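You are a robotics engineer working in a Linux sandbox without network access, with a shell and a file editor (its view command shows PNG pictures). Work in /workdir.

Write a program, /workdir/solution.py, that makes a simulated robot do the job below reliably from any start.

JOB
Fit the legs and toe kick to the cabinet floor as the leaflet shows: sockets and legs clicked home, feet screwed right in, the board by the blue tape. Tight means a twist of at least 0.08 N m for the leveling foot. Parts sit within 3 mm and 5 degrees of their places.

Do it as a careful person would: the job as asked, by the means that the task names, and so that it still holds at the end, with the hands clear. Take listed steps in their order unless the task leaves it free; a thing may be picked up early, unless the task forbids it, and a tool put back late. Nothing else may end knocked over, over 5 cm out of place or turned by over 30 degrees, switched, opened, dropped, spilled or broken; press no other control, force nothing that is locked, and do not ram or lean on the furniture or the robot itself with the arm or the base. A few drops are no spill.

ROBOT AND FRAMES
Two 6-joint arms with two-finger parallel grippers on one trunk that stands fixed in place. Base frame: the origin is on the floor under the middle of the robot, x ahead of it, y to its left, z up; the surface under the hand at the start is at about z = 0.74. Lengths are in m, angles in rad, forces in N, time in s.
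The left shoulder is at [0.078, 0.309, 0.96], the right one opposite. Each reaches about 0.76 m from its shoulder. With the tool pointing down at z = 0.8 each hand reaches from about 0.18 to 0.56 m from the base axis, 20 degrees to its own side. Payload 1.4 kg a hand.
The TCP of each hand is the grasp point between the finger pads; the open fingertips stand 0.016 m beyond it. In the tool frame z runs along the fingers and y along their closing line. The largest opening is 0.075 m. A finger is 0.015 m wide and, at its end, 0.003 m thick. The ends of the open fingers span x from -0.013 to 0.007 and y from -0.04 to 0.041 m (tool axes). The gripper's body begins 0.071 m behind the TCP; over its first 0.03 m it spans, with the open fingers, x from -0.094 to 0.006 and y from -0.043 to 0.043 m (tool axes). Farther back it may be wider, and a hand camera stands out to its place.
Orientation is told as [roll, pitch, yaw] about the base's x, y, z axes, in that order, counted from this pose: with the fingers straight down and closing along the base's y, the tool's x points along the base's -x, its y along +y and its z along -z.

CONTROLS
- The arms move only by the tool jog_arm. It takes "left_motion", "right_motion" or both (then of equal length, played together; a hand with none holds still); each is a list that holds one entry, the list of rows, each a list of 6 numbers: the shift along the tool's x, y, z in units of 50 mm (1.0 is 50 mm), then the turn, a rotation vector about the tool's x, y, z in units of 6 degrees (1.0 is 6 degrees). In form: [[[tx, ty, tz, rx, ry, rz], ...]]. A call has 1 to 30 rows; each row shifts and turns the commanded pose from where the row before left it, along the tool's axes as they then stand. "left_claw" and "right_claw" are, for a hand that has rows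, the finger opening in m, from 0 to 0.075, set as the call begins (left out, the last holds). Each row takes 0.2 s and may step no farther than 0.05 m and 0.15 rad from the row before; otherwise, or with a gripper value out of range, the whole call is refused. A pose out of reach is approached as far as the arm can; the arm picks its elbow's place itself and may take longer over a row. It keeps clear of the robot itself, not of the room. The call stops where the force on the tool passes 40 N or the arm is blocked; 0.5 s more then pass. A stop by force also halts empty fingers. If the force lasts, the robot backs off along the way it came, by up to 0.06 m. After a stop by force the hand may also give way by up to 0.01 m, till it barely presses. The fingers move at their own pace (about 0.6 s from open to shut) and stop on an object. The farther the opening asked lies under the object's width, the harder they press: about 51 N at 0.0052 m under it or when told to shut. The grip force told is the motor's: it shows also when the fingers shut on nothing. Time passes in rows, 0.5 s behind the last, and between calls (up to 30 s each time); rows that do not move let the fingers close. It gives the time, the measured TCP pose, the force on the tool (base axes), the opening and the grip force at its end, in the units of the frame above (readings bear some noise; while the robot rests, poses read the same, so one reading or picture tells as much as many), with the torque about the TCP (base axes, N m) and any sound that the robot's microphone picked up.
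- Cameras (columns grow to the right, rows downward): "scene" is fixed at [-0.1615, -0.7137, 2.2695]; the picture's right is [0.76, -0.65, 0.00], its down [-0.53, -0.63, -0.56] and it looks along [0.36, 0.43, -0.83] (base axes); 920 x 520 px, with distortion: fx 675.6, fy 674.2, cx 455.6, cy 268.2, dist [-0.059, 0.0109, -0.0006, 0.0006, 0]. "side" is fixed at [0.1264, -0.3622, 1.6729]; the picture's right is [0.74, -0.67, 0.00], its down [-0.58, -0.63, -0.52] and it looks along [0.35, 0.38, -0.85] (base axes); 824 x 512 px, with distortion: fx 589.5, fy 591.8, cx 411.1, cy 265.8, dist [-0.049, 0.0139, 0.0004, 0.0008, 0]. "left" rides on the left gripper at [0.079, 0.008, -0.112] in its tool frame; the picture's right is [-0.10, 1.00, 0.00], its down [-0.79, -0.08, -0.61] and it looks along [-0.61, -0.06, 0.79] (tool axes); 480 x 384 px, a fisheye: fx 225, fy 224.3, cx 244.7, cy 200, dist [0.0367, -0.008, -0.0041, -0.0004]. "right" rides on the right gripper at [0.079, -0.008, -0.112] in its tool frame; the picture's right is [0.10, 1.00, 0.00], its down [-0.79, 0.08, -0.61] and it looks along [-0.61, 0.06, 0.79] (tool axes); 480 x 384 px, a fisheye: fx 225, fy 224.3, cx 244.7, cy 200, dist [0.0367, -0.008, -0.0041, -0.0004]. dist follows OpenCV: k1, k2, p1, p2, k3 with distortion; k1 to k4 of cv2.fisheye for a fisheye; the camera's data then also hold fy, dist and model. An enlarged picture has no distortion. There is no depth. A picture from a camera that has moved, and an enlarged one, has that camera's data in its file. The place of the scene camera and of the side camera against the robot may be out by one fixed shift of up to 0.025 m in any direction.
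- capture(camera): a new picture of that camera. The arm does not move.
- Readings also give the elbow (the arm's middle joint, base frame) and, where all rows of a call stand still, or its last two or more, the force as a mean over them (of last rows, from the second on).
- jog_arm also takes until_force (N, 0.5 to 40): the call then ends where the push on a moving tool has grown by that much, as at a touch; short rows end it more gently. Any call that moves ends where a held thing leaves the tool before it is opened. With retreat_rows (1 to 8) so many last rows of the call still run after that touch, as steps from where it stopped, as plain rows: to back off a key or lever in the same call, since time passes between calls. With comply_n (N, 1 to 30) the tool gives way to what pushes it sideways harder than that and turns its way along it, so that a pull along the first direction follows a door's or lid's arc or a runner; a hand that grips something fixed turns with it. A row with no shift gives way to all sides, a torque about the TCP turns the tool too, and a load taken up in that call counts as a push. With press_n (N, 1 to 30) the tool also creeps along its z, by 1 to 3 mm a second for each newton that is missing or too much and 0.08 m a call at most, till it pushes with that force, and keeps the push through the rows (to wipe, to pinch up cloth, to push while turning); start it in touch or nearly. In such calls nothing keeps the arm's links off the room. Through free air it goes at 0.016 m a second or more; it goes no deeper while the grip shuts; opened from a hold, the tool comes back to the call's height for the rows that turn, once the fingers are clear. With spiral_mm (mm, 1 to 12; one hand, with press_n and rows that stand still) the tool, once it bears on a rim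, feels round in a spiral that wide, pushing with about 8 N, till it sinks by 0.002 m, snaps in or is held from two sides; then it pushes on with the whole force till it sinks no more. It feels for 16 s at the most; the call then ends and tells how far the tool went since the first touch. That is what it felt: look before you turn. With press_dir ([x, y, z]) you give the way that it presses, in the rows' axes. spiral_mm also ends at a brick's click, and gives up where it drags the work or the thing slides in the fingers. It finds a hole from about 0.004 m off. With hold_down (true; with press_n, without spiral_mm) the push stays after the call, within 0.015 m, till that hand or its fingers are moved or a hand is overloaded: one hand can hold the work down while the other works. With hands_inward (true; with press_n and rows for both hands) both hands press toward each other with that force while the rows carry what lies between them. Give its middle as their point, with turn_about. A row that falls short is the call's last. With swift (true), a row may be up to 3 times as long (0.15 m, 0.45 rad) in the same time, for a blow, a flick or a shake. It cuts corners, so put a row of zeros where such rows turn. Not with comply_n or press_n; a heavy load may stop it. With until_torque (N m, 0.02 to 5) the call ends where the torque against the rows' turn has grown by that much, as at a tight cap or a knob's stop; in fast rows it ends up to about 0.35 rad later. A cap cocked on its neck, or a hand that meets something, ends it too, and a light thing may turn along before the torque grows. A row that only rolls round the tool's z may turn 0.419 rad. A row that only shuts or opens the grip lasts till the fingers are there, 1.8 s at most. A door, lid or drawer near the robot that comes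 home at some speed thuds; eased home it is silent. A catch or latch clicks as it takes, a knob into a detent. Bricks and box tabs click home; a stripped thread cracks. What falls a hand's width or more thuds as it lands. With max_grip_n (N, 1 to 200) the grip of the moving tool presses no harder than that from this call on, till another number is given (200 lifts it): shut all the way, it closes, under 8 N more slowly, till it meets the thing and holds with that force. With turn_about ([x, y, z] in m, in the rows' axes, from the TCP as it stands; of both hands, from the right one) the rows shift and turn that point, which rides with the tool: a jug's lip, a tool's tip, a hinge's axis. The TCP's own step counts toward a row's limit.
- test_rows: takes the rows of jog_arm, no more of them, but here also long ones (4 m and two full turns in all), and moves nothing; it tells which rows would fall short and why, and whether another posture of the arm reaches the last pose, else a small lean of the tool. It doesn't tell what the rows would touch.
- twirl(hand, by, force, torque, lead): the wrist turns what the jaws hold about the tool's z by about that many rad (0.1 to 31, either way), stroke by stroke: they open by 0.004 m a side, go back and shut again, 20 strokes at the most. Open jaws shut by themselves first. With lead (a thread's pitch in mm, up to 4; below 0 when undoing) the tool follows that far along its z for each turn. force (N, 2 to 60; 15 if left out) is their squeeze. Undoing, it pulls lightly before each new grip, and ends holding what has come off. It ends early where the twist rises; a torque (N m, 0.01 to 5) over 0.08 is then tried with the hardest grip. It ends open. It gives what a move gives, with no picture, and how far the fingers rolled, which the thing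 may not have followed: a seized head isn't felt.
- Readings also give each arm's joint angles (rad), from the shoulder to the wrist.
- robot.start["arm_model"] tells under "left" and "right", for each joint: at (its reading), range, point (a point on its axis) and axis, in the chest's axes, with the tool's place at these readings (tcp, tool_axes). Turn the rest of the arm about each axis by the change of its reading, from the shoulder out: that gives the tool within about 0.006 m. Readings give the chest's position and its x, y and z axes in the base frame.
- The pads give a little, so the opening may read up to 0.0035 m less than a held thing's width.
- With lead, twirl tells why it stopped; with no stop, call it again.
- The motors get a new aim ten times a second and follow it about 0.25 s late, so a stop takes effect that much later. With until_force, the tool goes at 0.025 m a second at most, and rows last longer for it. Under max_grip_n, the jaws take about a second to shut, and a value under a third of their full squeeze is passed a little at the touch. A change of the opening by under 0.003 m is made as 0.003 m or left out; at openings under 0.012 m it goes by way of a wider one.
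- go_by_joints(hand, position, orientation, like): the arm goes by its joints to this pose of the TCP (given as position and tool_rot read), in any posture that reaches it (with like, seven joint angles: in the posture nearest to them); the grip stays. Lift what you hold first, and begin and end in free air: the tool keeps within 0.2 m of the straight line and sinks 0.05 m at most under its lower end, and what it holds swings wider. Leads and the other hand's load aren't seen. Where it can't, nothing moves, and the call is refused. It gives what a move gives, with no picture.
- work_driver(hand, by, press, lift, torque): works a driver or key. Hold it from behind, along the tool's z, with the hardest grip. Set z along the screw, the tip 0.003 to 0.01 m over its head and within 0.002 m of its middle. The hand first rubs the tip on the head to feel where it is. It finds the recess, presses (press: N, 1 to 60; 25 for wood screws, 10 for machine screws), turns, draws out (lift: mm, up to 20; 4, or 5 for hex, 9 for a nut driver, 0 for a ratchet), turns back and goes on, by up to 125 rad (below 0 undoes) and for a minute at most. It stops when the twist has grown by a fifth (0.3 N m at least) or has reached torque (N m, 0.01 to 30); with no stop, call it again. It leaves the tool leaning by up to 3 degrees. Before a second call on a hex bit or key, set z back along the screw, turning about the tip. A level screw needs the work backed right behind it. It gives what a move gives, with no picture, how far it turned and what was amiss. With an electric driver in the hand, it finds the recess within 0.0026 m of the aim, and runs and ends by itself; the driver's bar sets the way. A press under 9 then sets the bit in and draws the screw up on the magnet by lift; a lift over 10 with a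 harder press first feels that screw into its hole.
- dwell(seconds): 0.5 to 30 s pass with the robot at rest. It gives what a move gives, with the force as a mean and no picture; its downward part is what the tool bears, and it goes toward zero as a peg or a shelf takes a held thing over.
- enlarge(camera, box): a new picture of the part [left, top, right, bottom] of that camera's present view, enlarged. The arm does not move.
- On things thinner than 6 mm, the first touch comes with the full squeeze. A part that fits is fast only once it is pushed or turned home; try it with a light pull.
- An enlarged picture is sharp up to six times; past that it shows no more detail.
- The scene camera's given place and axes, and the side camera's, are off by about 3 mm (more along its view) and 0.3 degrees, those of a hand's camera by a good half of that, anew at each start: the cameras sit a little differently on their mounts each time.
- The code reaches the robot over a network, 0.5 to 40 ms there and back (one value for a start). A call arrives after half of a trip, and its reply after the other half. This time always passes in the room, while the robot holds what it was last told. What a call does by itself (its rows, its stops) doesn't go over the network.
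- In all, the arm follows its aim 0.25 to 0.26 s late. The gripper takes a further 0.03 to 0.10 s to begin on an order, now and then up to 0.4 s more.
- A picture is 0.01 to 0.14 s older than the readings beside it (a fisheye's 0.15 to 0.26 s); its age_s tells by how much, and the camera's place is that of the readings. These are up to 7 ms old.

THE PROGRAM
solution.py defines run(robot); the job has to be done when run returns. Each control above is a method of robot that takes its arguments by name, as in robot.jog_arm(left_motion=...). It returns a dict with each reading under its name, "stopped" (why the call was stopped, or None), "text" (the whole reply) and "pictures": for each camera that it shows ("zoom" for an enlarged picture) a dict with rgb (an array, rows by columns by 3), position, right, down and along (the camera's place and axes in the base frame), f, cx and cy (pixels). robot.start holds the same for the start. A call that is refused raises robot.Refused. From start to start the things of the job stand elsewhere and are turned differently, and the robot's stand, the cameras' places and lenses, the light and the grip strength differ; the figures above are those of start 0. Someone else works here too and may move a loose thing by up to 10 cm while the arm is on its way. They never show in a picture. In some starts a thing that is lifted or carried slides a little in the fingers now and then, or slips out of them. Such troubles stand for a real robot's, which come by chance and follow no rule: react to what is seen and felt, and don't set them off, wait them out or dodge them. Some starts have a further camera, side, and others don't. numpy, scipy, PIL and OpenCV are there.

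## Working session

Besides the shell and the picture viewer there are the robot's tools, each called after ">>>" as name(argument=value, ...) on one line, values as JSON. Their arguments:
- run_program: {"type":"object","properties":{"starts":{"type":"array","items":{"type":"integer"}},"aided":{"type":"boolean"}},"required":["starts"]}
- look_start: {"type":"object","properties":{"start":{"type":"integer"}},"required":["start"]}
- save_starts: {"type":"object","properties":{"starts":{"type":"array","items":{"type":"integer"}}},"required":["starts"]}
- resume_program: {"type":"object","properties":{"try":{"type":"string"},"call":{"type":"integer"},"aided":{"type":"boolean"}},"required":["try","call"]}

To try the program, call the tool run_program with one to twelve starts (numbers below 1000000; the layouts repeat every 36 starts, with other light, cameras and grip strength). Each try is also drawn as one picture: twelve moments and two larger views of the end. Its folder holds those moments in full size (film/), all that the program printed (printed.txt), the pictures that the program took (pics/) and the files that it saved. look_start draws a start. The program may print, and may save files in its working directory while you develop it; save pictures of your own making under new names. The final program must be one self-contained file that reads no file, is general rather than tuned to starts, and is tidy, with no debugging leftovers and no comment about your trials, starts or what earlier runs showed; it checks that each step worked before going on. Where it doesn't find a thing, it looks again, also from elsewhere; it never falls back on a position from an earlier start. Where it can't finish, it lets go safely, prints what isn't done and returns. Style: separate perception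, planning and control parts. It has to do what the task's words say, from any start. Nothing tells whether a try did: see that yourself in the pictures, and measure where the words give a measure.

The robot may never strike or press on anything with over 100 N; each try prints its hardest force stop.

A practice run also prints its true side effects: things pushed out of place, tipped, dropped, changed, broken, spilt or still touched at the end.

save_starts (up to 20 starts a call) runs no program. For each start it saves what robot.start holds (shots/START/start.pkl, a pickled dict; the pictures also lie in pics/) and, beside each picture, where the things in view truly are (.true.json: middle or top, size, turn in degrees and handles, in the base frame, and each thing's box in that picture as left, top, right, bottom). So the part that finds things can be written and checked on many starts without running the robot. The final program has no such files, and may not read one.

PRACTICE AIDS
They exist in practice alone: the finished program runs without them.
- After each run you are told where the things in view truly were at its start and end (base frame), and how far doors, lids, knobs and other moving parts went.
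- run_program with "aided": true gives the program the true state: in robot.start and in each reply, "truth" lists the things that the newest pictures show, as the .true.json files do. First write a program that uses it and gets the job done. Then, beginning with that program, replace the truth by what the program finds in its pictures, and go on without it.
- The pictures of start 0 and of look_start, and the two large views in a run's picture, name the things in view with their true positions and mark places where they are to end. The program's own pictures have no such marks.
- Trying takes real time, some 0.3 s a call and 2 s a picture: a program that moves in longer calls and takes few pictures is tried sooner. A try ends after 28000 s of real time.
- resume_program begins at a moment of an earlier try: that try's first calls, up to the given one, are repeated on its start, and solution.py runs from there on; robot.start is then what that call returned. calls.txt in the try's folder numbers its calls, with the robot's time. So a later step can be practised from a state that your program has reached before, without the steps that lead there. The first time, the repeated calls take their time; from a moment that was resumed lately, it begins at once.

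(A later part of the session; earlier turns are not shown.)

```bash
cd /workdir; cat src/e_job.py
```

```text
# How far off a board in the hand may be, in millimetres and degrees: as it is, and when it may have slid in the fingers.
HELD_BOARD, SHIFTED_BOARD = ((4, 4, 3), (2, 1.5, 1)), ((12, 6, 10), (4, 5, 2))


class Scout:
    """Moves the arms through free air and keeps the world model true with their cameras."""

    # Spots to look at, in the panel's frame, and the kinds of part that are laid out there.
    PART_SPOTS = [((-0.33, -0.04), (SOCKET, LEG)), ((-0.33, 0.18), (SOCKET, LEG)), ((0.35, -0.04), (FOOT, CLIP)), ((0.35, 0.18), (FOOT, CLIP))]
    # Looks that show an arm's errors: place along the panel, distance, and bearing, slant and roll in degrees.
    TRIAL_LOOKS = [(0.05, 0.42, 0, 30, 0), (0.1, 0.33, 35, 25, -35), (0.1, 0.33, -35, 25, 35), (0.12, 0.3, 0, 55, 0),
                   (0.1, 0.3, 20, 10, 70), (0.1, 0.3, -20, 10, -70), (0.14, 0.26, 0, 15, 0), (0.24, 0.3, 0, 35, 0)]

    def __init__(self, world, arms, planner):
        self.world, self.arms, self.planner = world, arms, planner

    def park(self, arm):
        if np.abs(arm.joints - PARKED).max() > 0.1:
            arm.travel(*self.planner.route(arm, PARKED, arm.width))

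    def go(self, arm, joints, claw=None, alone=True, exact=True):
        """Bring an arm to these joint angles, or near them; the other one first gets out of the way."""
        if self.world.panel:
            self.world.move_panel(level(self.world.panel.pose, PANEL_Z))
        for other in self.arms:
            if alone and other is not arm and not other.load:
                self.park(other)
        if not arm.travel(*self.planner.route(arm, joints, max(arm.width, claw or 0)), claw) and exact:
            raise Setback(f"the {arm.side} arm fell short of its goal")

    def look_at(self, point, distance, arms=None, alone=True, **wishes):
        """Bring the best placed free hand's camera to bear on a point; returns the arm and its view, or None twice."""
        choices = [(*self.planner.viewpoint(arm, point, distance, alone=alone, **wishes), arm) for arm in arms or self.arms if not arm.load]
        _, joints, arm = min(choices, key=lambda choice: choice[0])
        if joints is None:
            return None, None
        self.go(arm, joints, WIDEST, alone, exact=False)
        return arm, arm.view()

    def post_watcher(self, arm, point, distance, slant, hiders=(), across=False):
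        """Have the other hand's camera look along the panel, or across it, at a point where this arm works; returns that other arm."""
        watcher = next(other for other in self.arms if other is not arm)
        outward, (along, sight) = point - watcher.linkage.base, self.world.panel.pose[:3, :2].T
        sight = sight if across else along * np.sign(along @ (arm.linkage.base - watcher.linkage.base))
        hiders = [*hiders, *arm.body()] + [thing for thing in self.world.things() if thing.shape in (BOARD, LEAFLET, FOOT)]
        bearing = np.clip(wrap(np.arctan2(sight[1], sight[0]) - np.arctan2(outward[1], outward[0])), -60 * DEG, 60 * DEG)
        if not self.look_at(point, distance, [watcher], False, bearing=bearing, slant=slant, hiders=hiders)[1]:
            raise Setback(f"the {watcher.side} hand finds no place from which to watch")
        return watcher

    def on_panel(self, x, y, z=0.0):
        return apply(self.world.panel.pose, np.array([x, y, z]))

    # ---------------------------------------------------------------- the panel

    def find_panel(self):
        """Look over the table until the panel shows; returns the view and the sighting."""
        for slant, spot, arm in itertools.product((25, 40), [(0.42, 0.15), (0.42, -0.05), (0.42, 0.35)], self.arms):
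            view = None if arm.load else self.look_at(np.r_[spot, PANEL_Z], 0.5, [arm], slant=slant * DEG)[1]
            if view:
                sightings = [locate(view, PANEL, guess, camera_doubt(view, place_of(guess), 15, 3) + doubt(8, 1.5))
                             for guess in guess_panel(view)]
                best = max(sightings, key=lambda sighting: sighting.match * sighting.in_view)
                if best.good(0.6 if self.world.fitted else 0.7, 0.45):
                    return view, best
        raise Setback("the cabinet floor is not to be seen")

    def learn_arms(self):
        """Find the panel, and learn from looks at it where each hand truly is."""
        looks = [self.find_panel()]
        panel = self.world.panel = Thing(PANEL, calibrate(looks[0][1].pose, looks))
        self.guard_leaflet(panel.pose @ shift(0, 0.16, 0))
        for arm in sorted(self.arms, key=lambda arm: arm.linkage is not looks[0][0].linkage):
            side = np.sign(apply(inverse(panel.pose), arm.linkage.base)[0])
            for along, distance, *angles in self.TRIAL_LOOKS:
                wishes = dict(zip(("bearing", "slant", "roll"), np.array(angles) * DEG))
                view = self.look_at(self.on_panel(side * along, 0), distance, [arm], **wishes)[1]
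                if view:
                    known = sum(seen.linkage is arm.linkage for seen, _ in looks)
                    unsure = camera_doubt(view, place_of(panel.pose), *((18, 4), (12, 2.5), (7, 1.5))[min(known, 2)])
                    sighting = locate(view, PANEL, panel.pose, unsure)
                    if sighting.good(0.7, 0.3):
                        looks.append((view, sighting))
                        panel.pose = calibrate(panel.pose, looks)
            if sum(view.linkage is arm.linkage for view, _ in looks) < 3:
                raise Setback(f"the {arm.side} hand has too poor a view of the cabinet floor")

    def check_panel(self):
        """Look whether the panel has been moved, with the hands kept high."""
        with self.world.hands_over(0.12):
            arm, view = self.look_at(place_of(self.world.panel.pose), 0.42)
            if not view or not self.match_panel(arm, view):
                self.world.move_panel(self.find_panel()[1].pose)

    def in_the_way(self, arm, without=()):
        """The things that may hide something from an arm's camera."""
        for other in self.arms:
            if other.load:
                other.load.thing.pose = other.pose @ other.load.seat
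        things = self.world.things() + [other.load.thing for other in self.arms if other.load]
        things += [part for other in self.arms if other is not arm for part in other.body()]
        return [thing for thing in things if thing not in without and thing.shape not in (PANEL, RACK, LEAFLET)]

    def match_panel(self, arm, view):
        """Set the panel, with all that is fitted to it, where this view shows it; returns the sighting, or None."""
        guess, others = self.world.panel.pose, self.in_the_way(arm)
        for slide in (3, 14):
            unsure = camera_doubt(view, place_of(guess), 4, 0.8) + doubt((slide, slide, 0.1), (0.1, 0.1, slide / 4))
            sighting = locate(view, PANEL, guess, unsure, others)
            if sighting.good(0.62, 0.08):
                self.world.move_panel(sighting.pose)
                return sighting
        return None

    def sight_panel(self, arm, view):
        sighting = self.match_panel(arm, view)
        if not sighting:
            raise Setback("the cabinet floor is not where it was")
        return sighting

    # ---------------------------------------------------------------- the board and the leaflet

    def guard_leaflet(self, board_pose):
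        """Keep the hands out of all the room behind the board in which the leaflet may stand."""
        self.world.fixtures = [thing for thing in self.world.fixtures if thing.shape is not LEAFLET] + [
            Thing(LEAFLET, level(board_pose, TABLE_Z) @ shift(x, 0.045, 0) @ LEAFLET_LEAN) for x in (-0.1, 0.1)]

    def find_board(self, touched=False):
        """Look for the board behind the panel. One that has been touched may be on the panel too, or stand askew."""
        self.world.loose = [thing for thing in self.world.loose if thing.shape is not BOARD]
        spots = [(x, y, TABLE_Z - PANEL_Z) for x, y in itertools.product((0, -0.08, 0.08), (0.2, 0.16, 0.25, 0.3))]
        spots += [(0, 0.116, HOME_HEIGHT[BOARD]), (0, 0, 0)] * touched
        for distance, slant in ((0.42, 35), (0.5, 50), (0.35, 20)):
            arm, view = self.look_at(self.on_panel(0, 0.17), distance, slant=slant * DEG)
            if view and self.match_panel(arm, view):
                panel, others, best = self.world.panel.pose, self.in_the_way(arm), None
                unsure = doubt((25, 18, 8), (5, 2, 5), panel) if touched else doubt((25, 18, 1), (0.7, 0.3, 5), panel)
                for spot in spots:
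                    sighting = locate_board(view, panel @ shift(*spot), unsure, others)
                    if sighting.good(best.match if best else 0.62, 0.25):
                        best = sighting
                    if best and best.match > 0.85:
                        break
                if best:
                    self.world.move_panel(level(panel, PANEL_Z))
                    board = Thing(BOARD, self.world.panel.pose @ inverse(panel) @ best.pose)
                    self.world.loose.append(board)
                    if touched:
                        self.gauge_board(board, [self.watch_board(arm), arm], doubt((5, 8, 6), (4, 2, 2), panel))
                    return board
        raise Setback("the board is not to be seen")

    def find_leaflet(self, board):
        frame = level(board.pose, TABLE_Z)
        self.guard_leaflet(frame)
        view = self.look_at(apply(frame, np.array([0, 0.14, 0.15])), 0.55, slant=65 * DEG)[1]
        if view:
            unsure = doubt((18, 15, 2), (1.5, 0.4, 4), frame)
            best = max((locate(view, LEAFLET, frame @ shift(x, 0.06, 0) @ LEAFLET_LEAN, unsure, [board]) for x in np.arange(-0.16, 0.17, 0.04)),
                       key=lambda sighting: sighting.match * sighting.in_view ** 0.3)
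            if best.good(0.55, 0.25):
                self.world.fixtures = [thing for thing in self.world.fixtures if thing.shape is not LEAFLET] + [Thing(LEAFLET, best.pose)]

    # ---------------------------------------------------------------- the small parts

    def survey(self):
        """Find everything that is laid out on the table."""
        self.world.loose = []
        self.find_leaflet(self.find_board())
        for spot, shapes in self.PART_SPOTS:
            self.look_over(self.on_panel(*spot), shapes)
        rack = find_rack(self.world.panel, self.world.at_hand(SOCKET))
        if rack is not None:
            self.world.fixtures += [Thing(RACK, rack), Thing(RACK, rack @ shift(RACK_SPAN, 0, 0))]
        self.find_missing()
        self.world.ground = TABLE_Z

    def missing(self):
        held = [arm.load.thing.shape for arm in self.arms if arm.load]
        return [shape for shape in (SOCKET, LEG, FOOT, CLIP) if self.world.missing(shape) > held.count(shape)]

    def find_missing(self, rounds=2):
        """Look for parts that are not accounted for: where one was last seen, then everywhere, and again from other sides."""
        near, self.world.last_seen = self.world.last_seen, None
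        spots = [self.on_panel(x, y) for (x, y), _ in self.PART_SPOTS] + [self.on_panel(x, y) for x in (-0.12, 0.12) for y in (-0.04, 0.18)]
        if near is not None:
            spots = [np.r_[near[:2], PANEL_Z]] + sorted(spots, key=lambda spot: np.linalg.norm(spot - near))
        with self.world.hands_over(0.08):
            for attempt, spot in itertools.product(range(rounds), spots):
                if self.missing():
                    bearing, slant = self.planner.random.uniform((-50, -10), (50, 45)) if attempt else (0, 22)
                    self.look_over(spot, self.missing(), bearing=bearing * DEG, slant=slant * DEG)

    def look_into(self, shape, hole):
        """See whether a part that was lost over its place stands in it."""
        home, near = self.world.home(shape, hole), self.world.last_seen
        if not self.world.missing(shape) or near is not None and np.linalg.norm((near - place_of(home))[:2]) > 60 * MM:
            return
        arm, view = self.look_at(apply(home, shape.middle), 0.3, slant=45 * DEG)
        if view:
            self.sight_panel(arm, view)
            guess, others = self.world.home(shape, hole) @ shift(0, 0, 6 * MM), self.in_the_way(arm)
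            zoom = arm.view(apply(guess, shape.middle), shape.radius + 30 * MM)
            sighting = locate(zoom, shape, guess, doubt((1.5, 1.5, 5), (3, 3, 12)), others)
            if sighting.good(0.7, 0.25) and has_colour(zoom, shape, sighting.pose, others):
                self.world.loose.append(Thing(shape, sighting.pose))

    def look_over(self, spot, shapes, **wishes):
        """Enlarge each blot of the right colour round a spot, and note the parts that are found."""
        arm, view = self.look_at(spot, 0.36, **wishes)
        for group in ((SOCKET, LEG), (FOOT,), (CLIP,)) if view else ():
            tried = []
            while len(tried) < 12 and set(group) & set(shapes) & set(self.missing()):
                others = self.in_the_way(arm)
                known = others + [thing for thing in self.world.fixtures if thing.shape is LEAFLET and CLIP not in group]
                seeds = [seed for seed in blobs(view, group[0], spot, 0.25, known)
                         if self.on_table(seed) and all(np.linalg.norm(seed - old) > 18 * MM for old in tried)]
                if not seeds:
                    break
                tried.append(seeds[0])
                support = self.world.support(seeds[0])
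                seed = view.on_plane(view.project(seeds[0]), support + 22 * MM)
                zoom = arm.view(seed, 0.085)
                thing = identify(zoom, group, seed, support, others)
                if thing and thing.shape in self.missing() and all(np.linalg.norm(thing.middle - other.middle) > 25 * MM for other in others):
                    self.world.loose.append(thing)
                    if not thing.ends_known:
                        tell_ends(zoom, thing, others)

    def on_table(self, point):
        x, y, _ = apply(inverse(self.world.panel.pose), point)
        return -0.56 < x < 0.62 and -0.26 < y < 0.44

    def sight(self, arm, thing, again=False):
        """Measure a loose thing anew, with less doubt if that is done again. If it is gone, strike it off."""
        shape, others, millimetres = thing.shape, self.in_the_way(arm, [thing]), 2.0 if again else 4.0
        view = arm.view(thing.middle, shape.radius + 25 * MM)
        unsure = camera_doubt(view, thing.middle, millimetres, 0.6) + doubt((millimetres, millimetres, 0.5), (0.6, 0.6, millimetres))
        sighting = locate(view, shape, thing.pose, unsure, others)
        if sighting.match < 0.7 and (not again or sighting.match < 0.5):
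            other = identify(view, [shape], thing.middle, self.world.support(thing.middle), others, sighting.match + 0.15)
            if other:
                thing.pose, thing.ends_known = other.pose, other.ends_known
                raise Setback(f"a {shape.name} lies otherwise than it seemed")
        strayed = np.linalg.norm(apply(sighting.pose, shape.middle) - thing.middle) > 12 * MM
        if not sighting.good(0.65 if strayed else 0.5, 0.1) or strayed and not has_colour(view, shape, sighting.pose, others):
            self.world.lose(thing)
            raise Setback(f"a {shape.name} is not where it was")
        thing.pose = sighting.pose
        if not thing.ends_known:
            tell_ends(view, thing, others)

    def learn_ends(self, leg):
        """Look along a leg until it shows which of its ends is open."""
        axis = leg.pose[:3, 2]
        for aside, slant in itertools.product((0, 25, -25), (50, 35, 65)):
            if not leg.ends_known:
                arm = min(self.arms, key=lambda arm: np.linalg.norm(leg.middle - arm.linkage.base))
                bearing = wrap(2 * (np.arctan2(axis[1], axis[0]) - np.arctan2(*(leg.middle - arm.linkage.base)[1::-1]))) / 2
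                if self.look_at(leg.middle, 0.26, [arm], bearing=bearing + aside * DEG, slant=slant * DEG)[1]:
                    self.sight(arm, leg)

    # ---------------------------------------------------------------- the work in hand

    def sight_load(self, arm, margin, view=None):
        """Measure how the held part sits between the fingers; returns whether the view shows it.

        It keeps its seat unless another one fits the picture better by the margin.
        """
        load, shape = arm.load, arm.load.thing.shape
        others, guess = self.in_the_way(arm, [load.thing]), arm.pose @ load.seat
        view = view or arm.view(load.thing.middle, shape.radius + 15 * MM)

        def unsure(slide):
            spin = doubt(0.1, (0.1, 0.1, 4 * slide), guess)
            return doubt((2.5 * slide, min(1.5, 3 * slide), 2.5 * slide), (slide, 4 * slide, slide), arm.pose) + spin

        best = refine(view, shape, guess, guess, unsure(0.12 if margin else 0.6), others)
        if margin:
            best.pose = guess
        for slide, lead in ((1, margin + 0.04), (3.5, max(margin, 0.25))):
            if best.match + best.detail + lead < 1.95:
                other = locate(view, shape, guess, unsure(slide), others)
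                if other.match + other.detail > max(best.match + best.detail + lead, 1.25):
                    best = other
        if best.good(0.55, 0.08):
            load.seat, load.thing.pose = inverse(arm.pose) @ best.pose, best.pose
        return best.good(0.55, 0.08)

    def sight_fitted(self, arm, view, thing, lean=1.0, rise=0.3, spin=0.1):
        """Measure a fitted part, which may lean about its hole, stand high or be turned by so many degrees and millimetres."""
        unsure = pivot_doubt((thing.middle - place_of(self.world.panel.pose)) * UP, (1, 1, rise), (lean, lean, spin)) + doubt(0.5, 0.05)
        sighting = locate(view, thing.shape, thing.pose, unsure, self.in_the_way(arm, [thing]))
        if sighting.good(0.5, 0.05):
            thing.pose = sighting.pose
        return sighting.good(0.5, 0.05)

    def gauge(self, arm, hole, lean):
        """Measure the held part and what is to take it, which may lean by so many degrees; returns the part's home."""
        shape = arm.load.thing.shape
        panel = self.sight_panel(arm, arm.view())
        home = self.world.home(shape, hole)
        top, bottom = apply(arm.load.thing.pose, 2 * shape.middle[2] * UP), apply(home, (DEPTH[shape] - 20 * MM) * UP)
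        zoom = arm.view((top + bottom) / 2, np.linalg.norm(top - bottom) / 2 + 35 * MM)
        self.sight_load(arm, 0.4, zoom)
        if shape is SOCKET:
            closer = refine(zoom, PANEL, panel.pose, panel.pose, panel.covariance, self.in_the_way(arm))
            if closer.good(0.6, 0):
                self.world.move_panel(closer.pose)
            return self.world.home(shape, hole)
        receiver = self.world.fitted[RECEIVER[shape], hole]
        receiver.pose = self.world.home(receiver.shape, hole)
        self.sight_fitted(arm, zoom, receiver, lean)
        home = home @ turn("z", CLIP_LEAD)
        return spun_like(receiver.pose @ shift(0, 0, HOME_HEIGHT[shape] - HOME_HEIGHT[receiver.shape]), home)

    def height_of_fitted(self, arm, shape, hole, rise=3.0):
        """Measure a part in its place; returns how far it stands over its home, or None if it is not seen there."""
        thing = self.world.fitted[shape, hole]
        self.sight_panel(arm, arm.view())
        before = thing.pose
        if not self.sight_fitted(arm, arm.view(thing.middle, shape.radius + 25 * MM), thing, 1.2, rise, 3.0):
            return None
        if shape.round:
            thing.pose = spun_like(thing.pose, before)
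        return apply(inverse(self.world.home(shape, hole)), thing.middle)[2] - shape.middle[2]

    def check_clicked(self):
        """After a pop, look which of the parts that were clicked in has come out."""
        for arm in self.arms:
            arm.pops = 0
        for hole in HOLES:
            shape = next((shape for shape in (LEG, SOCKET) if (shape, hole) in self.world.fitted), None)
            arm = shape and (FOOT, hole) not in self.world.fitted and self.look_at(self.world.fitted[shape, hole].middle, 0.3, slant=45 * DEG)[0]
            if arm:
                height = self.height_of_fitted(arm, shape, hole)
                if height is None or height > 2.5 * MM:
                    self.world.unfit(shape, hole)

    def clip_turn(self, watcher, hole):
        """The clockwise angle that takes a fitted clip to its home; None if its channel is hidden."""
        self.sight_panel(watcher, watcher.view())
        clip, home = self.world.fitted[CLIP, hole], self.world.home(CLIP, hole)
        zoom = watcher.view(apply(home, CLIP.middle), 75 * MM)
        pose = find_channel(zoom, home, self.in_the_way(watcher, [clip]))
        if pose is None:
            return None
        clip.pose = pose
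        self.sight_fitted(watcher, zoom, clip, lean=0.3, spin=4)
        return yaw_of(inverse(home) @ clip.pose)

    def gauge_board(self, board, eyes, unsure):
        """Measure the board against the panel with these arms' cameras; returns whether the first of them made it out.

        The pose that the last of them sees is noted.
        """
        local, seen = inverse(self.world.panel.pose) @ board.pose, []
        for eye in eyes:
            view = eye.view(self.on_panel(0, 0.06, 0.03), 0.27) if eye is not eyes[-1] else eye.view()
            self.sight_panel(eye, view)
            sighting = locate_board(view, self.world.panel.pose @ local, unsure, self.in_the_way(eye, [board]))
            seen.append(sighting.good(0.6, 0.05))
            if all(seen):
                local, unsure = inverse(self.world.panel.pose) @ sighting.pose, sighting.covariance + doubt(0.4, 0.1)
        board.pose = self.world.panel.pose @ local
        return seen[0]

    def gauge_left_board(self, board, eyes):
        """Measure the board that has been let go in its channels; returns the twist by which it is off its home, or None."""
        home = self.world.home(BOARD, None)
        board.pose = home @ shift(0, 0.5 * MM, 0) @ turn("x", -4 * DEG)
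        if not self.gauge_board(board, eyes, pivot_doubt(BOARD.middle, (2.5, 0.8, 0.7), (4, 0.2, 0.2), home)):
            return None
        middle = shift(*BOARD.middle)
        return twist_between(middle, inverse(self.world.home(BOARD, None)) @ board.pose @ middle)

    def board_is_home(self, board, eyes):
        miss = self.gauge_left_board(board, eyes)
        return miss is not None and np.linalg.norm(miss[:3]) < 2.8 * MM and np.linalg.norm(miss[3:]) < 3.5 * DEG

    def watch_board(self, arm, face=False):
        """Have the other hand's camera watch the board from its end, or else look at its face; returns that other arm."""
        return self.post_watcher(arm, self.on_panel(0, 0.11, 0.04 + 0.07 * face), 0.5, 55 * DEG, across=face)

    def gauge_held_board(self, arm, watcher, unsure=HELD_BOARD):
        """Measure the held board with the other hand's camera and then with the holding hand's own; returns its home."""
        load, board = arm.load, arm.load.thing
        self.sight_panel(arm, arm.view())
        board.pose = arm.pose @ load.seat
        if not self.gauge_board(board, [watcher, arm], doubt(*unsure, board.pose)):
            raise Setback("the board in the hand can't be made out")
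        load.seat = inverse(arm.pose) @ board.pose
        return self.world.home(BOARD, None)
```

```bash
cd /workdir; cat src/c_plan.py
```

```text
# ======================================================================================
# Planning
# ======================================================================================

SLACK = 0.08  # joint travel kept in reserve
HOVER = 30 * MM  # height from which a part is approached
CAMERA = np.array([79, 0, -112]) * MM  # about where the hand's camera sits in the tool frame


def grasp_pose(height, pitch, depth, spin=0.0):
    """The tool's pose in a part's frame when the pads touch it at that height, depth past the TCP."""
    return turn("z", spin) @ shift(0, 0, height) @ turn("y", -pitch) @ FINGERS_DOWN @ shift(1 * MM, 0, -depth)


class Grasps:
    """The ways to hold a shape. poses[hold, spin] is the tool's pose in the shape's frame.

    A hold fixes the band that is gripped and the pitch of the fingers against the shape's axis. A band is given by
    its height, its width, the depth of the pads' touch (all in millimetres) and an extra cost. A round shape may be
    taken and set down at any spin about its axis; for another, the spin is part of the hold.
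    """

    def __init__(self, shape, bands, pitches):
        holds = list(itertools.product(bands, pitches))
        poses = np.array([grasp_pose(height * MM, pitch * DEG, depth * MM, SPINS) for (height, _, depth, _), pitch in holds])
        widths, costs = np.array([(width * MM, extra) for (_, width, _, extra), _ in holds]).T
        if not shape.round:
            poses, costs, widths = poses.reshape(-1, 1, 4, 4), costs.repeat(len(SPINS)), widths.repeat(len(SPINS))
        free = []
        for pose, width in zip(poses[:, 0], widths):
            balls = hand_balls(width + 6 * MM)
            free.append((shape.distance(apply(pose, balls[:, :3])) - balls[:, 3]).min() > 1.5 * MM)
        self.poses, self.costs, self.widths = poses[free], costs[free], widths[free]
        self.blind = unit(place_of(self.poses[:, 0] @ shift(*CAMERA)) - shape.middle)[:, 2] > np.cos(15 * DEG)  # it hides its own place


SPINS = np.arange(0, 360, 15) * DEG
PITCHES = [-50, -40, -30, -20, -10, 0, 10, 20, 28, 36, 44, 50, 55, 59, 64]
SIDEWAYS = [-135, -120, -105, -90, -75, -60, 70, 80, 90, 105, 120, 130, 140, 150]
GRASPS = {
    SOCKET: Grasps(SOCKET, [(33, 42, 6, 0), (36, 42, 9, 0.3), (16, 54, 10, 5)], PITCHES + SIDEWAYS + [180]),
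    FOOT: Grasps(FOOT, [(31.5, 50.5, 5, 0), (33, 50.5, 11, 1.5), (12, 22, 10, 5)], PITCHES + SIDEWAYS + [180]),
    LEG: Grasps(LEG, [(64, 32, 4, -0.6), (52, 32, 4, -0.8), (66, 32, 7, 0.2), (54, 32, 7, 0.1), (36, 32, 7, 0.3), (15, 32, 7, 0.6),
                      (60, 32, 12, 3), (28, 32, 12, 3)], PITCHES + SIDEWAYS),
    CLIP: Grasps(CLIP, [(11.5, 51, 7, -1.2), (14, 51, 7, 0), (9, 51, 7, 1), (15, 51, 11, 2.5)], PITCHES + SIDEWAYS + [-145, 160]),
}
STAGES = [(x, y) for x in (-100, -50, 0, 50, 100) for y in (-85, -20, 45)] + [(-165, 0), (165, 0)]
WIDE_STAGES = [(-60, -45), (60, -45), (-60, 35), (60, 35)]
BORES = {CLIP: (21.5 * MM, 18 * MM), SOCKET: (16.4 * MM, 43 * MM), FOOT: (15.7 * MM, 38 * MM), LEG: (11.5 * MM, 80 * MM)}
BOARD_OPENING, LEAVING_OPENING = 60 * MM, 38 * MM
HANDLING = 4.0  # cost of setting a part down and taking it again


def squared(thing):
    """The pose of a thing; a round one that is not upright is spun so that its y axis is level."""
    axis = thing.pose[:3, 2]
    if not thing.shape.round or abs(axis[2]) > 0.97:
        return thing.pose
    return shift(*place_of(thing.pose)) @ turn("z", np.arctan2(axis[1], axis[0])) @ turn("y", np.arccos(axis[2]))


def spun_like(pose, model):
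    """The pose, spun about its z axis to come as near as it can to the model's orientation."""
    result = moved(model, np.r_[0, 0, 0, turn_between(model[:3, 2], pose[:3, 2])])
    result[:3, 3] = place_of(pose)
    return result


@dataclass
class Load:
    """A thing in the hand, with its pose in the tool frame."""
    thing: Thing
    seat: np.ndarray
    width: float


@dataclass
class Move:
    """One hand takes a thing by a grasp and brings it to the goal: its home, or else a stage on the way."""
    cost: float
    arm: object
    thing: Thing
    grasp: np.ndarray
    width: float
    goal: np.ndarray
    final: bool


def opening_for(width, tight=False):
    return min(WIDEST, width + (10 if tight else 20) * MM)


PARKED = np.array([-1.0, -0.15, 1.8, 1.25, np.pi / 2, 0.0])


def link_balls(linkage, joints):
    """Centres and radii of balls along the forearm and the wrist."""
    places = linkage.joint_places(joints)
    shares = np.array([(1, 0, 0), (0.75, 0.25, 0), (0.5, 0.5, 0), (0.25, 0.75, 0), (0, 1, 0), (0, 0, 1)])
    return shares @ places, np.full(len(shares), 42 * MM)


class Planner:
    def __init__(self, world, arms):
        self.world, self.arms = world, arms
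        self.random = np.random.default_rng(1)

    def clearance(self, arm, joints, opening, without=(), load=None, limit=40 * MM, alone=False):
        """For each row of joints, the least gap between the arm, with its load, and everything else.

        If it is to work alone, the other arm is thought to be parked.
        """
        tools = arm.linkage.true_pose(joints)
        balls = hand_balls(opening)
        balls[len(FINGER_BALLS) * 2:, 3] += 4 * MM
        if load:
            edges = load.thing.shape.edges[:, :3]
            balls = np.vstack([balls, np.pad(apply(load.seat, edges[::1 + len(edges) // 150]), ((0, 0), (0, 1)))])
        links, link_radii = link_balls(arm.linkage, joints)
        points = np.concatenate([apply(tools, balls[:, :3]), links], 1)
        radii = np.broadcast_to(np.r_[balls[:, 3], link_radii], points.shape[:2])
        heights = points[..., 2] - radii
        gaps = np.clip(heights - self.world.ground, np.minimum(heights - TABLE_Z, 3 * MM), limit)
        low, high = points.min((0, 1)), points.max((0, 1))
        for thing in self.world.things(without):
            corners = apply(thing.pose, thing.shape.corners)
            start, end = corners.min(0) - limit - 45 * MM, corners.max(0) + limit + 45 * MM
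            if (start < high).all() and (end > low).all():
                near = ((points > start) & (points < end)).all(-1)
                gap = thing.shape.distance(apply(inverse(thing.pose), points[near])) - radii[near]
                gaps[near] = np.minimum(gaps[near], gap)
        gaps = gaps.min(1)
        hand = slice(2 * len(FINGER_BALLS) - 1, -len(link_radii))
        for other in self.arms:
            joints_now = joints if other is arm else (PARKED if alone and not other.load else other.joints)[None]
            elbow, base = other.linkage.joint_places(joints_now)[:, :1], other.linkage.base
            bodies = base - [0, 0, 0.05] + np.linspace(0, 1, 5)[:, None] * (elbow - base + [0, 0, 0.05])
            if other is not arm:
                other_hand = apply(other.linkage.true_pose(joints_now), np.vstack([BODY_BALLS[[1, 10, 12, 14, 19], :3], np.zeros(3)]))
                bodies = np.concatenate([bodies, link_balls(other.linkage, joints_now)[0], other_hand], 1)
            mine = hand if other is arm else slice(hand.start, None)
            distances = np.linalg.norm(points[:, mine, None] - bodies[:, None], axis=-1) - radii[:, mine, None]
            distances[..., :2] -= 22 * MM  # the shoulder is stouter than the links
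            gaps = np.minimum(gaps, distances.min((1, 2)) - 50 * MM)
        return gaps

    def pose_costs(self, arm, tools, opening, rise, without=(), reserve=1.0):
        """Cost of having the tool at each pose and going straight up from it; infinite where that can't be.

        A plan keeps the whole reserve of joint travel and room; a move that is under way may use some of it up.
        """
        joints = arm.linkage.read_joints(np.stack([tools, shift(0, 0, rise / 2) @ tools, shift(0, 0, rise) @ tools]))
        room = arm.linkage.slack(joints).min(0)
        costs, able = np.full(room.shape, np.inf), (room > reserve * SLACK) & (tools[..., 2, 2] < -0.3)
        if able.any():
            joints = joints[:, able]
            gaps = self.clearance(arm, joints.reshape(-1, 6), opening, without, limit=12 * MM, alone=True).reshape(3, -1).min(0)
            bend = joints[..., 2].min(0) - Linkage.BEND
            lean = np.arccos(-tools[able][:, 2, 2].clip(-1, 1))
            awkward = (6 * np.maximum(0.35 - room[able], 0) ** 2 + 8 * np.maximum(0.8 - bend, 0) ** 2 + 80 * np.maximum(0.45 - bend, 0) ** 2
                       + 0.1 * joints[0, :, 5] ** 2 + 0.5 * (joints[0, :, 4] - np.pi / 2) ** 2 + (lean / (40 * DEG)) ** 2)
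            costs[able] = np.where(gaps > (3 * reserve - 1.5) * MM, awkward + ((12 * MM - gaps) / (6 * MM)) ** 2, np.inf)
        return costs

    def roomy_costs(self, arm, tools, width, rise, without=(), reserve=1.0):
        """Costs of tool poses round a thing of that width, and the opening that goes with each."""
        openings = np.array([opening_for(width), opening_for(width, tight=True)])
        costs = np.array([self.pose_costs(arm, tools, opening, rise, without, reserve) for opening in openings])
        costs[1] += 1.5
        return costs.min(0), openings[costs.argmin(0)]

    @staticmethod
    def press_costs(arm, tools, home):
        """Cost of pressing a part home with the tool at each pose: the soft wrist needs travel in hand for that."""
        joints = arm.linkage.read_joints(tools)
        gives = Linkage.MOTOR_GIVE * arm.linkage.torques(joints, -28 * UP, place_of(inverse(tools) @ home))
        return 60 * np.maximum((np.abs(gives) - arm.linkage.room(joints, gives))[..., 3:].max(-1) + 0.01, 0)

    def grasp_costs(self, arm, thing, pose, rise, tight=False):
        """Cost of each hold and spin on the thing, were it at the pose."""
        grasps = GRASPS[thing.shape]
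        costs = np.full(grasps.poses.shape[:2], np.inf)
        for width in np.unique(grasps.widths):
            rows = grasps.widths == width
            tools = pose @ grasps.poses[rows]
            costs[rows] = (self.roomy_costs(arm, tools, width, rise, [thing])[0] if tight else
                           self.pose_costs(arm, tools, opening_for(width), rise, [thing]))
        middle = apply(pose, thing.shape.middle)
        sights = place_of(pose @ grasps.poses @ shift(*CAMERA)).reshape(-1, 3) - middle
        return costs + 15 * (ROBOT_BEAM.entry(middle, sights, -15 * MM) < 1).reshape(costs.shape)

    def stages(self, thing, lying=False):
        """Free poses on the panel in which a part can be set down."""
        shape, poses = thing.shape, []
        if shape is BOARD:
            return [level(self.world.panel.pose, PANEL_Z)]
        rests = [rest for rest in shape.rests if 1 < lean_of(rest) < 3] if lying else shape.rests[:1]
        yaws = np.arange(0, 360, 30 if lying else 360 if shape.round else 45) * DEG
        for spot, rest, yaw in itertools.product(WIDE_STAGES if lying else STAGES, rests, yaws):
            pose = shape.resting(apply(self.world.panel.pose, np.r_[spot, 0] * MM), PANEL_Z, rest, yaw)
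            points = apply(pose, shape.corners)
            if all(other.shape.distance(apply(inverse(other.pose), points)).min() > 20 * MM
                   for other in self.world.things([thing, self.world.panel])):
                poses.append(pose)
        return poses

    def next_move(self, things, home, shuffle=0.0):
        """The first move on the cheapest way of one of the things to the home pose, by up to three stages; None if there is none.

        Costs are shaken by the shuffle, so that another way is tried after a setback.
        """
        sample_part, shape = things[0], things[0].shape
        grasps = GRASPS[shape]

        def table(thing, pose, rise, tight=False):
            costs = np.array([self.grasp_costs(arm, thing, pose, rise, tight) for arm in self.arms])
            return costs + shuffle * (self.random.random(costs.shape) + self.random.random(costs.shape[:2] + (1,)))

        takes = np.array([table(thing, squared(thing), HOVER, True) for thing in things]) + grasps.costs[:, None]
        goals = [home]
        fits = table(sample_part, home, DEPTH[shape] + 20 * MM, True)
        if shape in CLICKING:
            fits += [self.press_costs(arm, home @ grasps.poses, home) for arm in self.arms]
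        puts = [fits.min(-1) + grasps.blind * DEPTH[shape] / (15 * MM)]
        ahead = [1.5 * puts[0]]
        for lying in (False, True):
            if (takes.min(-1)[:, None] + ahead).min() < HANDLING * (1.5 + lying):
                break
            stages = self.stages(sample_part, lying)
            goals += stages
            puts += [table(sample_part, pose, HOVER).min(-1) + lying for pose in stages]
            ahead = np.array([1.5 * puts[0]] + [np.inf + put for put in puts[1:]])
            for _ in range(3):
                onward = (np.array(puts) + grasps.costs + ahead.min(0)).min((1, 2))
                ahead[1:] = (np.array(puts) + HANDLING + onward[:, None, None])[1:]
        totals = takes + np.min(ahead, 0)[..., None]
        if np.isinf(totals.min()):
            return None
        which, side, hold, spin = np.unravel_index(totals.argmin(), totals.shape)
        goal = np.array(ahead)[:, side, hold].argmin()
        things[which].pose = squared(things[which])
        return Move(totals.min(), self.arms[side], things[which], grasps.poses[hold, spin], grasps.widths[hold], goals[goal], goal == 0)

    def spin_for(self, arm, goal, rise, pressed=False):
        """The goal pose of the arm's load, spun as suits the arm best, and the opening with which to let go there."""
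        load = arm.load
        goals = goal @ turn("z", np.arange(0, 360, 5 if load.thing.shape.round else 360) * DEG)
        costs, openings = self.roomy_costs(arm, goals @ inverse(load.seat), load.width, rise, reserve=0.0)
        if pressed:
            costs += self.press_costs(arm, goals @ inverse(load.seat), goal)
        if np.isinf(costs.min()):
            raise Setback(f"the {load.thing.shape.name} sits awry in the hand")
        return goals[costs.argmin()], openings[costs.argmin()]

    def resting_place(self, arm):
        """The stage on which the arm can best set its load down."""
        load, spins = arm.load, turn("z", SPINS if arm.load.thing.shape.round else np.zeros(1))
        for lying in (False, True):
            stages = self.stages(load.thing, lying)
            costs = [self.roomy_costs(arm, stage @ spins @ inverse(load.seat), load.width, 22 * MM, reserve=0.3)[0].min()
                     for stage in stages]
            if np.isfinite(costs).any():
                return stages[np.argmin(costs)]
        raise Setback(f"there is no place to set the {load.thing.shape.name} down")

    def stroke(self, foot):
        """The arm, the grasp at the start and the angle of the longest clockwise stroke on a fitted foot."""
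        step, best = 5 * DEG, (-np.inf,)
        spins = -np.arange(0, 4 * np.pi - 1e-6, step)
        for arm, pitch in itertools.product(self.arms, np.arange(-20, 41, 5) * DEG):
            grasps = grasp_pose(FOOT_GRIP, pitch, 5 * MM, spins[:len(spins) // 2])
            costs = np.tile(self.pose_costs(arm, foot.pose @ grasps, opening_for(FOOT_WIDTH), 12 * MM, [foot]), 2)
            for first, count in itertools.product(range(len(grasps)), range(7, 26, 3)):
                merit = 2.5 * np.log(count - 1) - costs[first:first + count].mean() - 0.5 * costs[first:first + count].max()
                if merit > best[0]:
                    best = merit, arm, grasps[first], (count - 1) * step
        if len(best) == 1:
            raise Setback("no hand can turn the foot")
        return best[1:]

    def rake(self, things):
        """A thing, an arm, the pose in which its shut fingers hook that thing, and the shift that draws it nearer."""
        best = (np.inf,)
        for thing, arm in itertools.product(things, self.arms):
            bearing = np.arctan2(*(thing.middle - arm.linkage.base)[1::-1])
            for heading in bearing + np.array([0, -15, 15, -30, 30]) * DEG:
                outward, axis = np.array([np.cos(heading), np.sin(heading), 0]), thing.pose[:3, 2]
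                if abs(axis[2]) > 0.8 and thing.shape in BORES:
                    radius, height = BORES[thing.shape]
                    hooks = [apply(thing.pose, height * UP) - radius * outward]
                else:
                    across = unit(np.cross(axis, UP)) * np.sign(np.cross(axis, UP) @ outward)
                    hooks = [thing.middle + along * MM * axis + 16 * MM * unit(0.7 * across + UP) for along in (-25, 0, 25)]
                tools = np.array([shift(*hook) @ turn("z", heading) @ turn("y", -pitch * DEG) @ FINGERS_DOWN
                                  @ shift(-6 * MM, 0, -5 * MM) @ turn("z", roll * DEG) for hook, pitch, roll in
                                  itertools.product(hooks, (40, 48, 54, 60, 66), (-90, -60, -30, 0, 30, 60, 90))])
                for length in (70 * MM, 50 * MM, 30 * MM):
                    draw = shift(*-length * outward)
                    points = np.vstack([apply(shift(*-share * length * outward) @ thing.pose, thing.shape.corners) for share in (0.5, 1)])
                    gap = min(other.shape.distance(apply(inverse(other.pose), points)).min() for other in self.world.things([thing]))
                    costs = (sum(self.pose_costs(arm, poses, 0.0, 25 * MM, [thing]) for poses in (tools, draw @ tools))
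                             + 300 * max(8 * MM - gap, 0) - 30 * length + 4 * abs(heading - bearing) + self.random.random(len(tools)))
                    if costs.min() < best[0]:
                        best = costs.min(), thing, arm, tools[costs.argmin()], -length * outward
        if len(best) == 1:
            raise Setback(f"a {things[0].shape.name} is out of reach")
        return best[1:]

    def panel_pull(self):
        """An arm, the pose in which its shut fingers hook the panel, and the shift that brings the board's place well within reach.

        None where the panel is near enough as it lies, or has no room to move.
        """
        panel = self.world.panel
        across = panel.pose[:3, 1]
        far = min((place_of(self.world.home(BOARD, None)) - arm.linkage.base for arm in self.arms), key=np.linalg.norm) @ across
        others = np.vstack([apply(thing.pose, thing.shape.edges[:, :3]) for thing in self.world.things([panel])])
        lengths = [length for length in np.arange(min(far - 0.505, 38 * MM), 8 * MM, -5 * MM)
                   if PANEL.distance(apply(inverse(shift(*-length * across) @ panel.pose), others)).min() > 8 * MM]
        best = (np.inf,)
        for arm in self.arms if lengths else ():
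            bearing = np.arctan2(*(apply(panel.pose, np.array([0, 0.135, 0])) - arm.linkage.base)[1::-1])
            choices = np.array(list(itertools.product((-12, 0, 12), (145, 149, 153, 157), range(10, 56, 5), range(-90, 91, 30))))
            along, behind, pitch, roll = (choices * [MM, MM, DEG, DEG]).T
            tips = place_of(panel.pose @ shift(along, behind, -12 * MM))
            tools = shift(*tips.T) @ turn("z", bearing) @ turn("y", -pitch) @ FINGERS_DOWN @ shift(*-FINGERTIP) @ turn("z", roll)
            costs = self.pose_costs(arm, tools, 0.0, 25 * MM) + 100 * (behind - 0.145) + (pitch / (25 * DEG)) ** 2 + 40 * np.abs(along)
            if costs.min() < best[0]:
                best = costs.min(), arm, tools[costs.argmin()], -lengths[0] * across
        return best[1:] or None

    def board_move(self, board, home):
        """The board's move, and the skewed grasp with which it is first taken.

        Far out, the fingers can't stand parallel to the board: it is pinched askew, between the tip of one finger
        and the pad of the other, and swings into line as it rises.
        """
        best, balls = (np.inf,), hand_balls(BOARD_OPENING)
        skews, leans = np.arange(-39, 40, 3) * DEG, np.arange(-8, 8.1, 1) * DEG
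        depths = np.interp(np.abs(skews), [0, 20 * DEG], [30 * MM, 23 * MM])  # of the lower fingertip under the board's top
        pivots = shift(0, 0, 88 * MM - depths / 2)
        inward = shift(0, 0, (depths * np.cos(skews) - 12 * MM * np.abs(np.sin(skews))) / 2 - FINGERTIP[2])
        for arm, along, spin, pitch in itertools.product(self.arms, np.arange(-120, 121, 30) * MM, (0, np.pi), np.arange(-20, 61, 10) * DEG):
            hand = shift(along, 0, 0) @ grasp_pose(0, pitch, 0, spin)
            grasps, pinches = pivots @ hand @ inward, pivots @ turn("x", skews) @ hand @ inward
            takes = self.pose_costs(arm, board.pose @ pinches, BOARD_OPENING, 30 * MM, [board]) + (skews / (14 * DEG)) ** 2
            takes[(BOARD.distance(apply(pinches, balls[:, :3])) - balls[:, 3]).min(1) < 4 * MM] = np.inf
            if np.isfinite(takes.min()):
                grasp, goals = grasps[takes.argmin()], home @ turn("x", leans)
                puts = self.pose_costs(arm, goals @ grasp, LEAVING_OPENING, DEPTH[BOARD] + 8 * MM, [board]) + (leans / (2 * DEG)) ** 2
                cost = puts.min() + takes.min() + (along / (35 * MM)) ** 2 + self.random.random() / 2
                if cost < best[0]:
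                    best = cost, Move(cost, arm, board, grasp, 12 * MM, goals[puts.argmin()], True), pinches[takes.argmin()]
        if len(best) == 1:
            raise Setback("no way was found to bring the board to its place")
        return best[1:]

    def board_lean(self, arm):
        """The least lean against its home with which the arm can put in the board that it holds."""
        leans = turn("x", np.arange(-8, 8.1, 0.5) * DEG)
        tools = self.world.home(BOARD, None) @ leans @ inverse(arm.load.seat)
        costs = self.pose_costs(arm, tools, LEAVING_OPENING, DEPTH[BOARD] + 8 * MM, reserve=0.5) + (leans[:, 2, 1] / (1.5 * DEG)) ** 2
        if np.isinf(costs.min()):
            raise Setback("the board sits awry in the hand")
        return leans[costs.argmin()]

    def ring_touch(self, arm, hole):
        """The pose, in the frame of a clip's home, in which the arm's shut fingertips touch the back of its ring; None if there is none."""
        home = self.world.home(CLIP, hole)
        choices = np.array(list(itertools.product((0, -15, 15), range(-45, 46, 15), range(20, 71, 10), range(-120, 121, 30))))
        side, heading, pitch, roll = choices.T * DEG
        tools = turn("z", np.pi / 2 + heading) @ turn("y", -pitch) @ FINGERS_DOWN @ turn("z", roll)
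        corners = apply(tools, SHUT_TIPS)
        weights = np.exp(corners[..., 1:2] / MM)
        tips = (weights * corners).sum(1) / weights.sum(1)
        tools = turn("z", side) @ shift(*(np.array([0, -25.5, 13]) * MM - tips).T) @ tools
        costs = self.pose_costs(arm, home @ shift(0, -5 * MM, -5 * MM) @ tools, 0.0, 15 * MM) + (side / (15 * DEG)) ** 2 + 0.3 * heading ** 2
        return tools[costs.argmin()] if np.isfinite(costs.min()) else None

    @staticmethod
    def above(arm, tool, rise):
        """The tool's pose, raised by as much of the rise as the arm can."""
        poses = shift(0, 0, np.linspace(0, rise, 12)) @ tool
        slack = arm.linkage.slack(arm.linkage.read_joints(poses))
        return poses[np.flatnonzero(slack >= min(SLACK / 2, slack[0]))[-1]]

    def route(self, arm, goal, opening):
        """Joint angles along a free way from where the arm is to the goal's joint angles, with the gaps on it."""
        linkage, start = arm.linkage, arm.joints

        def lifted(joints, rise, pull):
            pose = linkage.forward(joints)
            inward = unit((linkage.base - place_of(pose)) * [1, 1, 0])
            for extra in np.arange(0, 0.13, 0.02):
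                result = linkage.backward(shift(*(rise * UP + (pull + extra) * inward)) @ pose)
                if linkage.slack(result) > min(SLACK, linkage.slack(joints)):
                    return result
            return joints

        def weigh(vias):
            corners = np.array([start, *vias, goal])
            way = np.vstack([np.linspace(a, b, 2 + int(np.abs(b - a).max() / 0.06 + 60 * np.linalg.norm(
                place_of(linkage.forward(a)) - place_of(linkage.forward(b)))), endpoint=False) for a, b in zip(corners, corners[1:])] + [goal])
            gaps = self.clearance(arm, way, opening, load=arm.load)
            steps = np.linalg.norm(twist_between(linkage.forward(way[:-1]), linkage.forward(way[1:])) * [1, 1, 1, 0.12, 0.12, 0.12], axis=1)
            drops = np.maximum(place_of(linkage.forward(way[1:]) @ arm.load.seat)[:, 2] - TABLE_Z - 50 * MM, 0) if arm.load else 0.0
            tight = min(gaps[0] - 1.5 * MM, gaps[-1] - 1.5 * MM, 5 * MM) - gaps.min()
            return steps @ (1 + ((40 * MM - gaps[1:]) / (9 * MM)) ** 2 + drops / (12 * MM)) + (tight > 0) * (20 + 1000 * tight), way, gaps

        ways = [weigh([])]
        if ways[0][2].min() < 35 * MM:
            lifts = [(0.02, 0), (0.045, 0), (0.08, 0), (0.13, 0), (0.08, 0.06), (0.16, 0.1)]
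            ends = [[lifted(joints, *lift) for lift in lifts] for joints in (start, goal)]
            ways += [weigh([a, b]) for a, b in zip(*ends)] + [weigh([a]) for a in ends[0][:4] + ends[1][:4]]
            for _ in range(60):
                if min(way[0] for way in ways) < 20:
                    break
                a, b = (end[self.random.integers(len(lifts))] for end in ends)
                middle = np.clip((a + b) / 2 + self.random.normal(0, 0.35, 6), linkage.low(a) + SLACK, Linkage.HIGH - SLACK)
                ways.append(weigh([a, middle, b]))
        cost, way, gaps = min(ways, key=lambda way: way[0])
        if cost > 35:
            raise Setback(f"the {arm.side} arm has no free way")
        return way, gaps

    def viewpoint(self, arm, point, distance, bearing=0.0, slant=25 * DEG, roll=0.0, hiders=(), alone=True):
        """Joint angles from which the hand's camera shows the point clear of the fingers and of the hiders.

        The sight should run outward from the shoulder, turned by the bearing and slanted from the vertical.
        """
        outward = np.arctan2(*(point - arm.linkage.base)[1::-1])
        wishes = np.array([bearing, slant, roll, distance])
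        offsets = np.array(list(itertools.product(np.arange(-60, 61, 15) * DEG, np.arange(-24, 49, 8) * DEG,
                                                  np.arange(-40, 41, 20) * DEG, distance * np.array([-0.3, -0.15, 0, 0.15, 0.3, 0.5]))))
        bearings, slants, rolls, distances = (wishes + offsets).T
        cameras = (shift(*point) @ turn("z", outward + bearings) @ turn("y", -slants) @ FINGERS_DOWN @ turn("z", np.pi / 2 + rolls)
                   @ shift(0, 0, -distances) @ turn("x", -22 * DEG))
        joints = arm.linkage.read_joints(cameras @ inverse(arm.mount))
        costs = ((offsets / [45 * DEG, 20 * DEG, 40 * DEG, 0.25 * distance]) ** 2).sum(1)
        costs += 25 * np.maximum(Linkage.BEND + 0.75 - joints[:, 2], 0) ** 2
        for thing in [*hiders, self.world.fixtures[0]]:
            local = inverse(thing.pose)
            costs += 10 * (thing.shape.entry(apply(local, point), (place_of(cameras) - point) @ thing.pose[:3, :3], -10 * MM) < 1)
        able = np.flatnonzero(arm.linkage.slack(joints) > 1.5 * SLACK)
        able = able[np.argsort(costs[able])[:150]]
        if len(able):
            gaps = self.clearance(arm, joints[able], WIDEST, load=arm.load, alone=alone)
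            if gaps.max() > 25 * MM:
                best = able[np.argmax(gaps > 25 * MM)]
                return costs[best], joints[best]
        return np.inf, None
```

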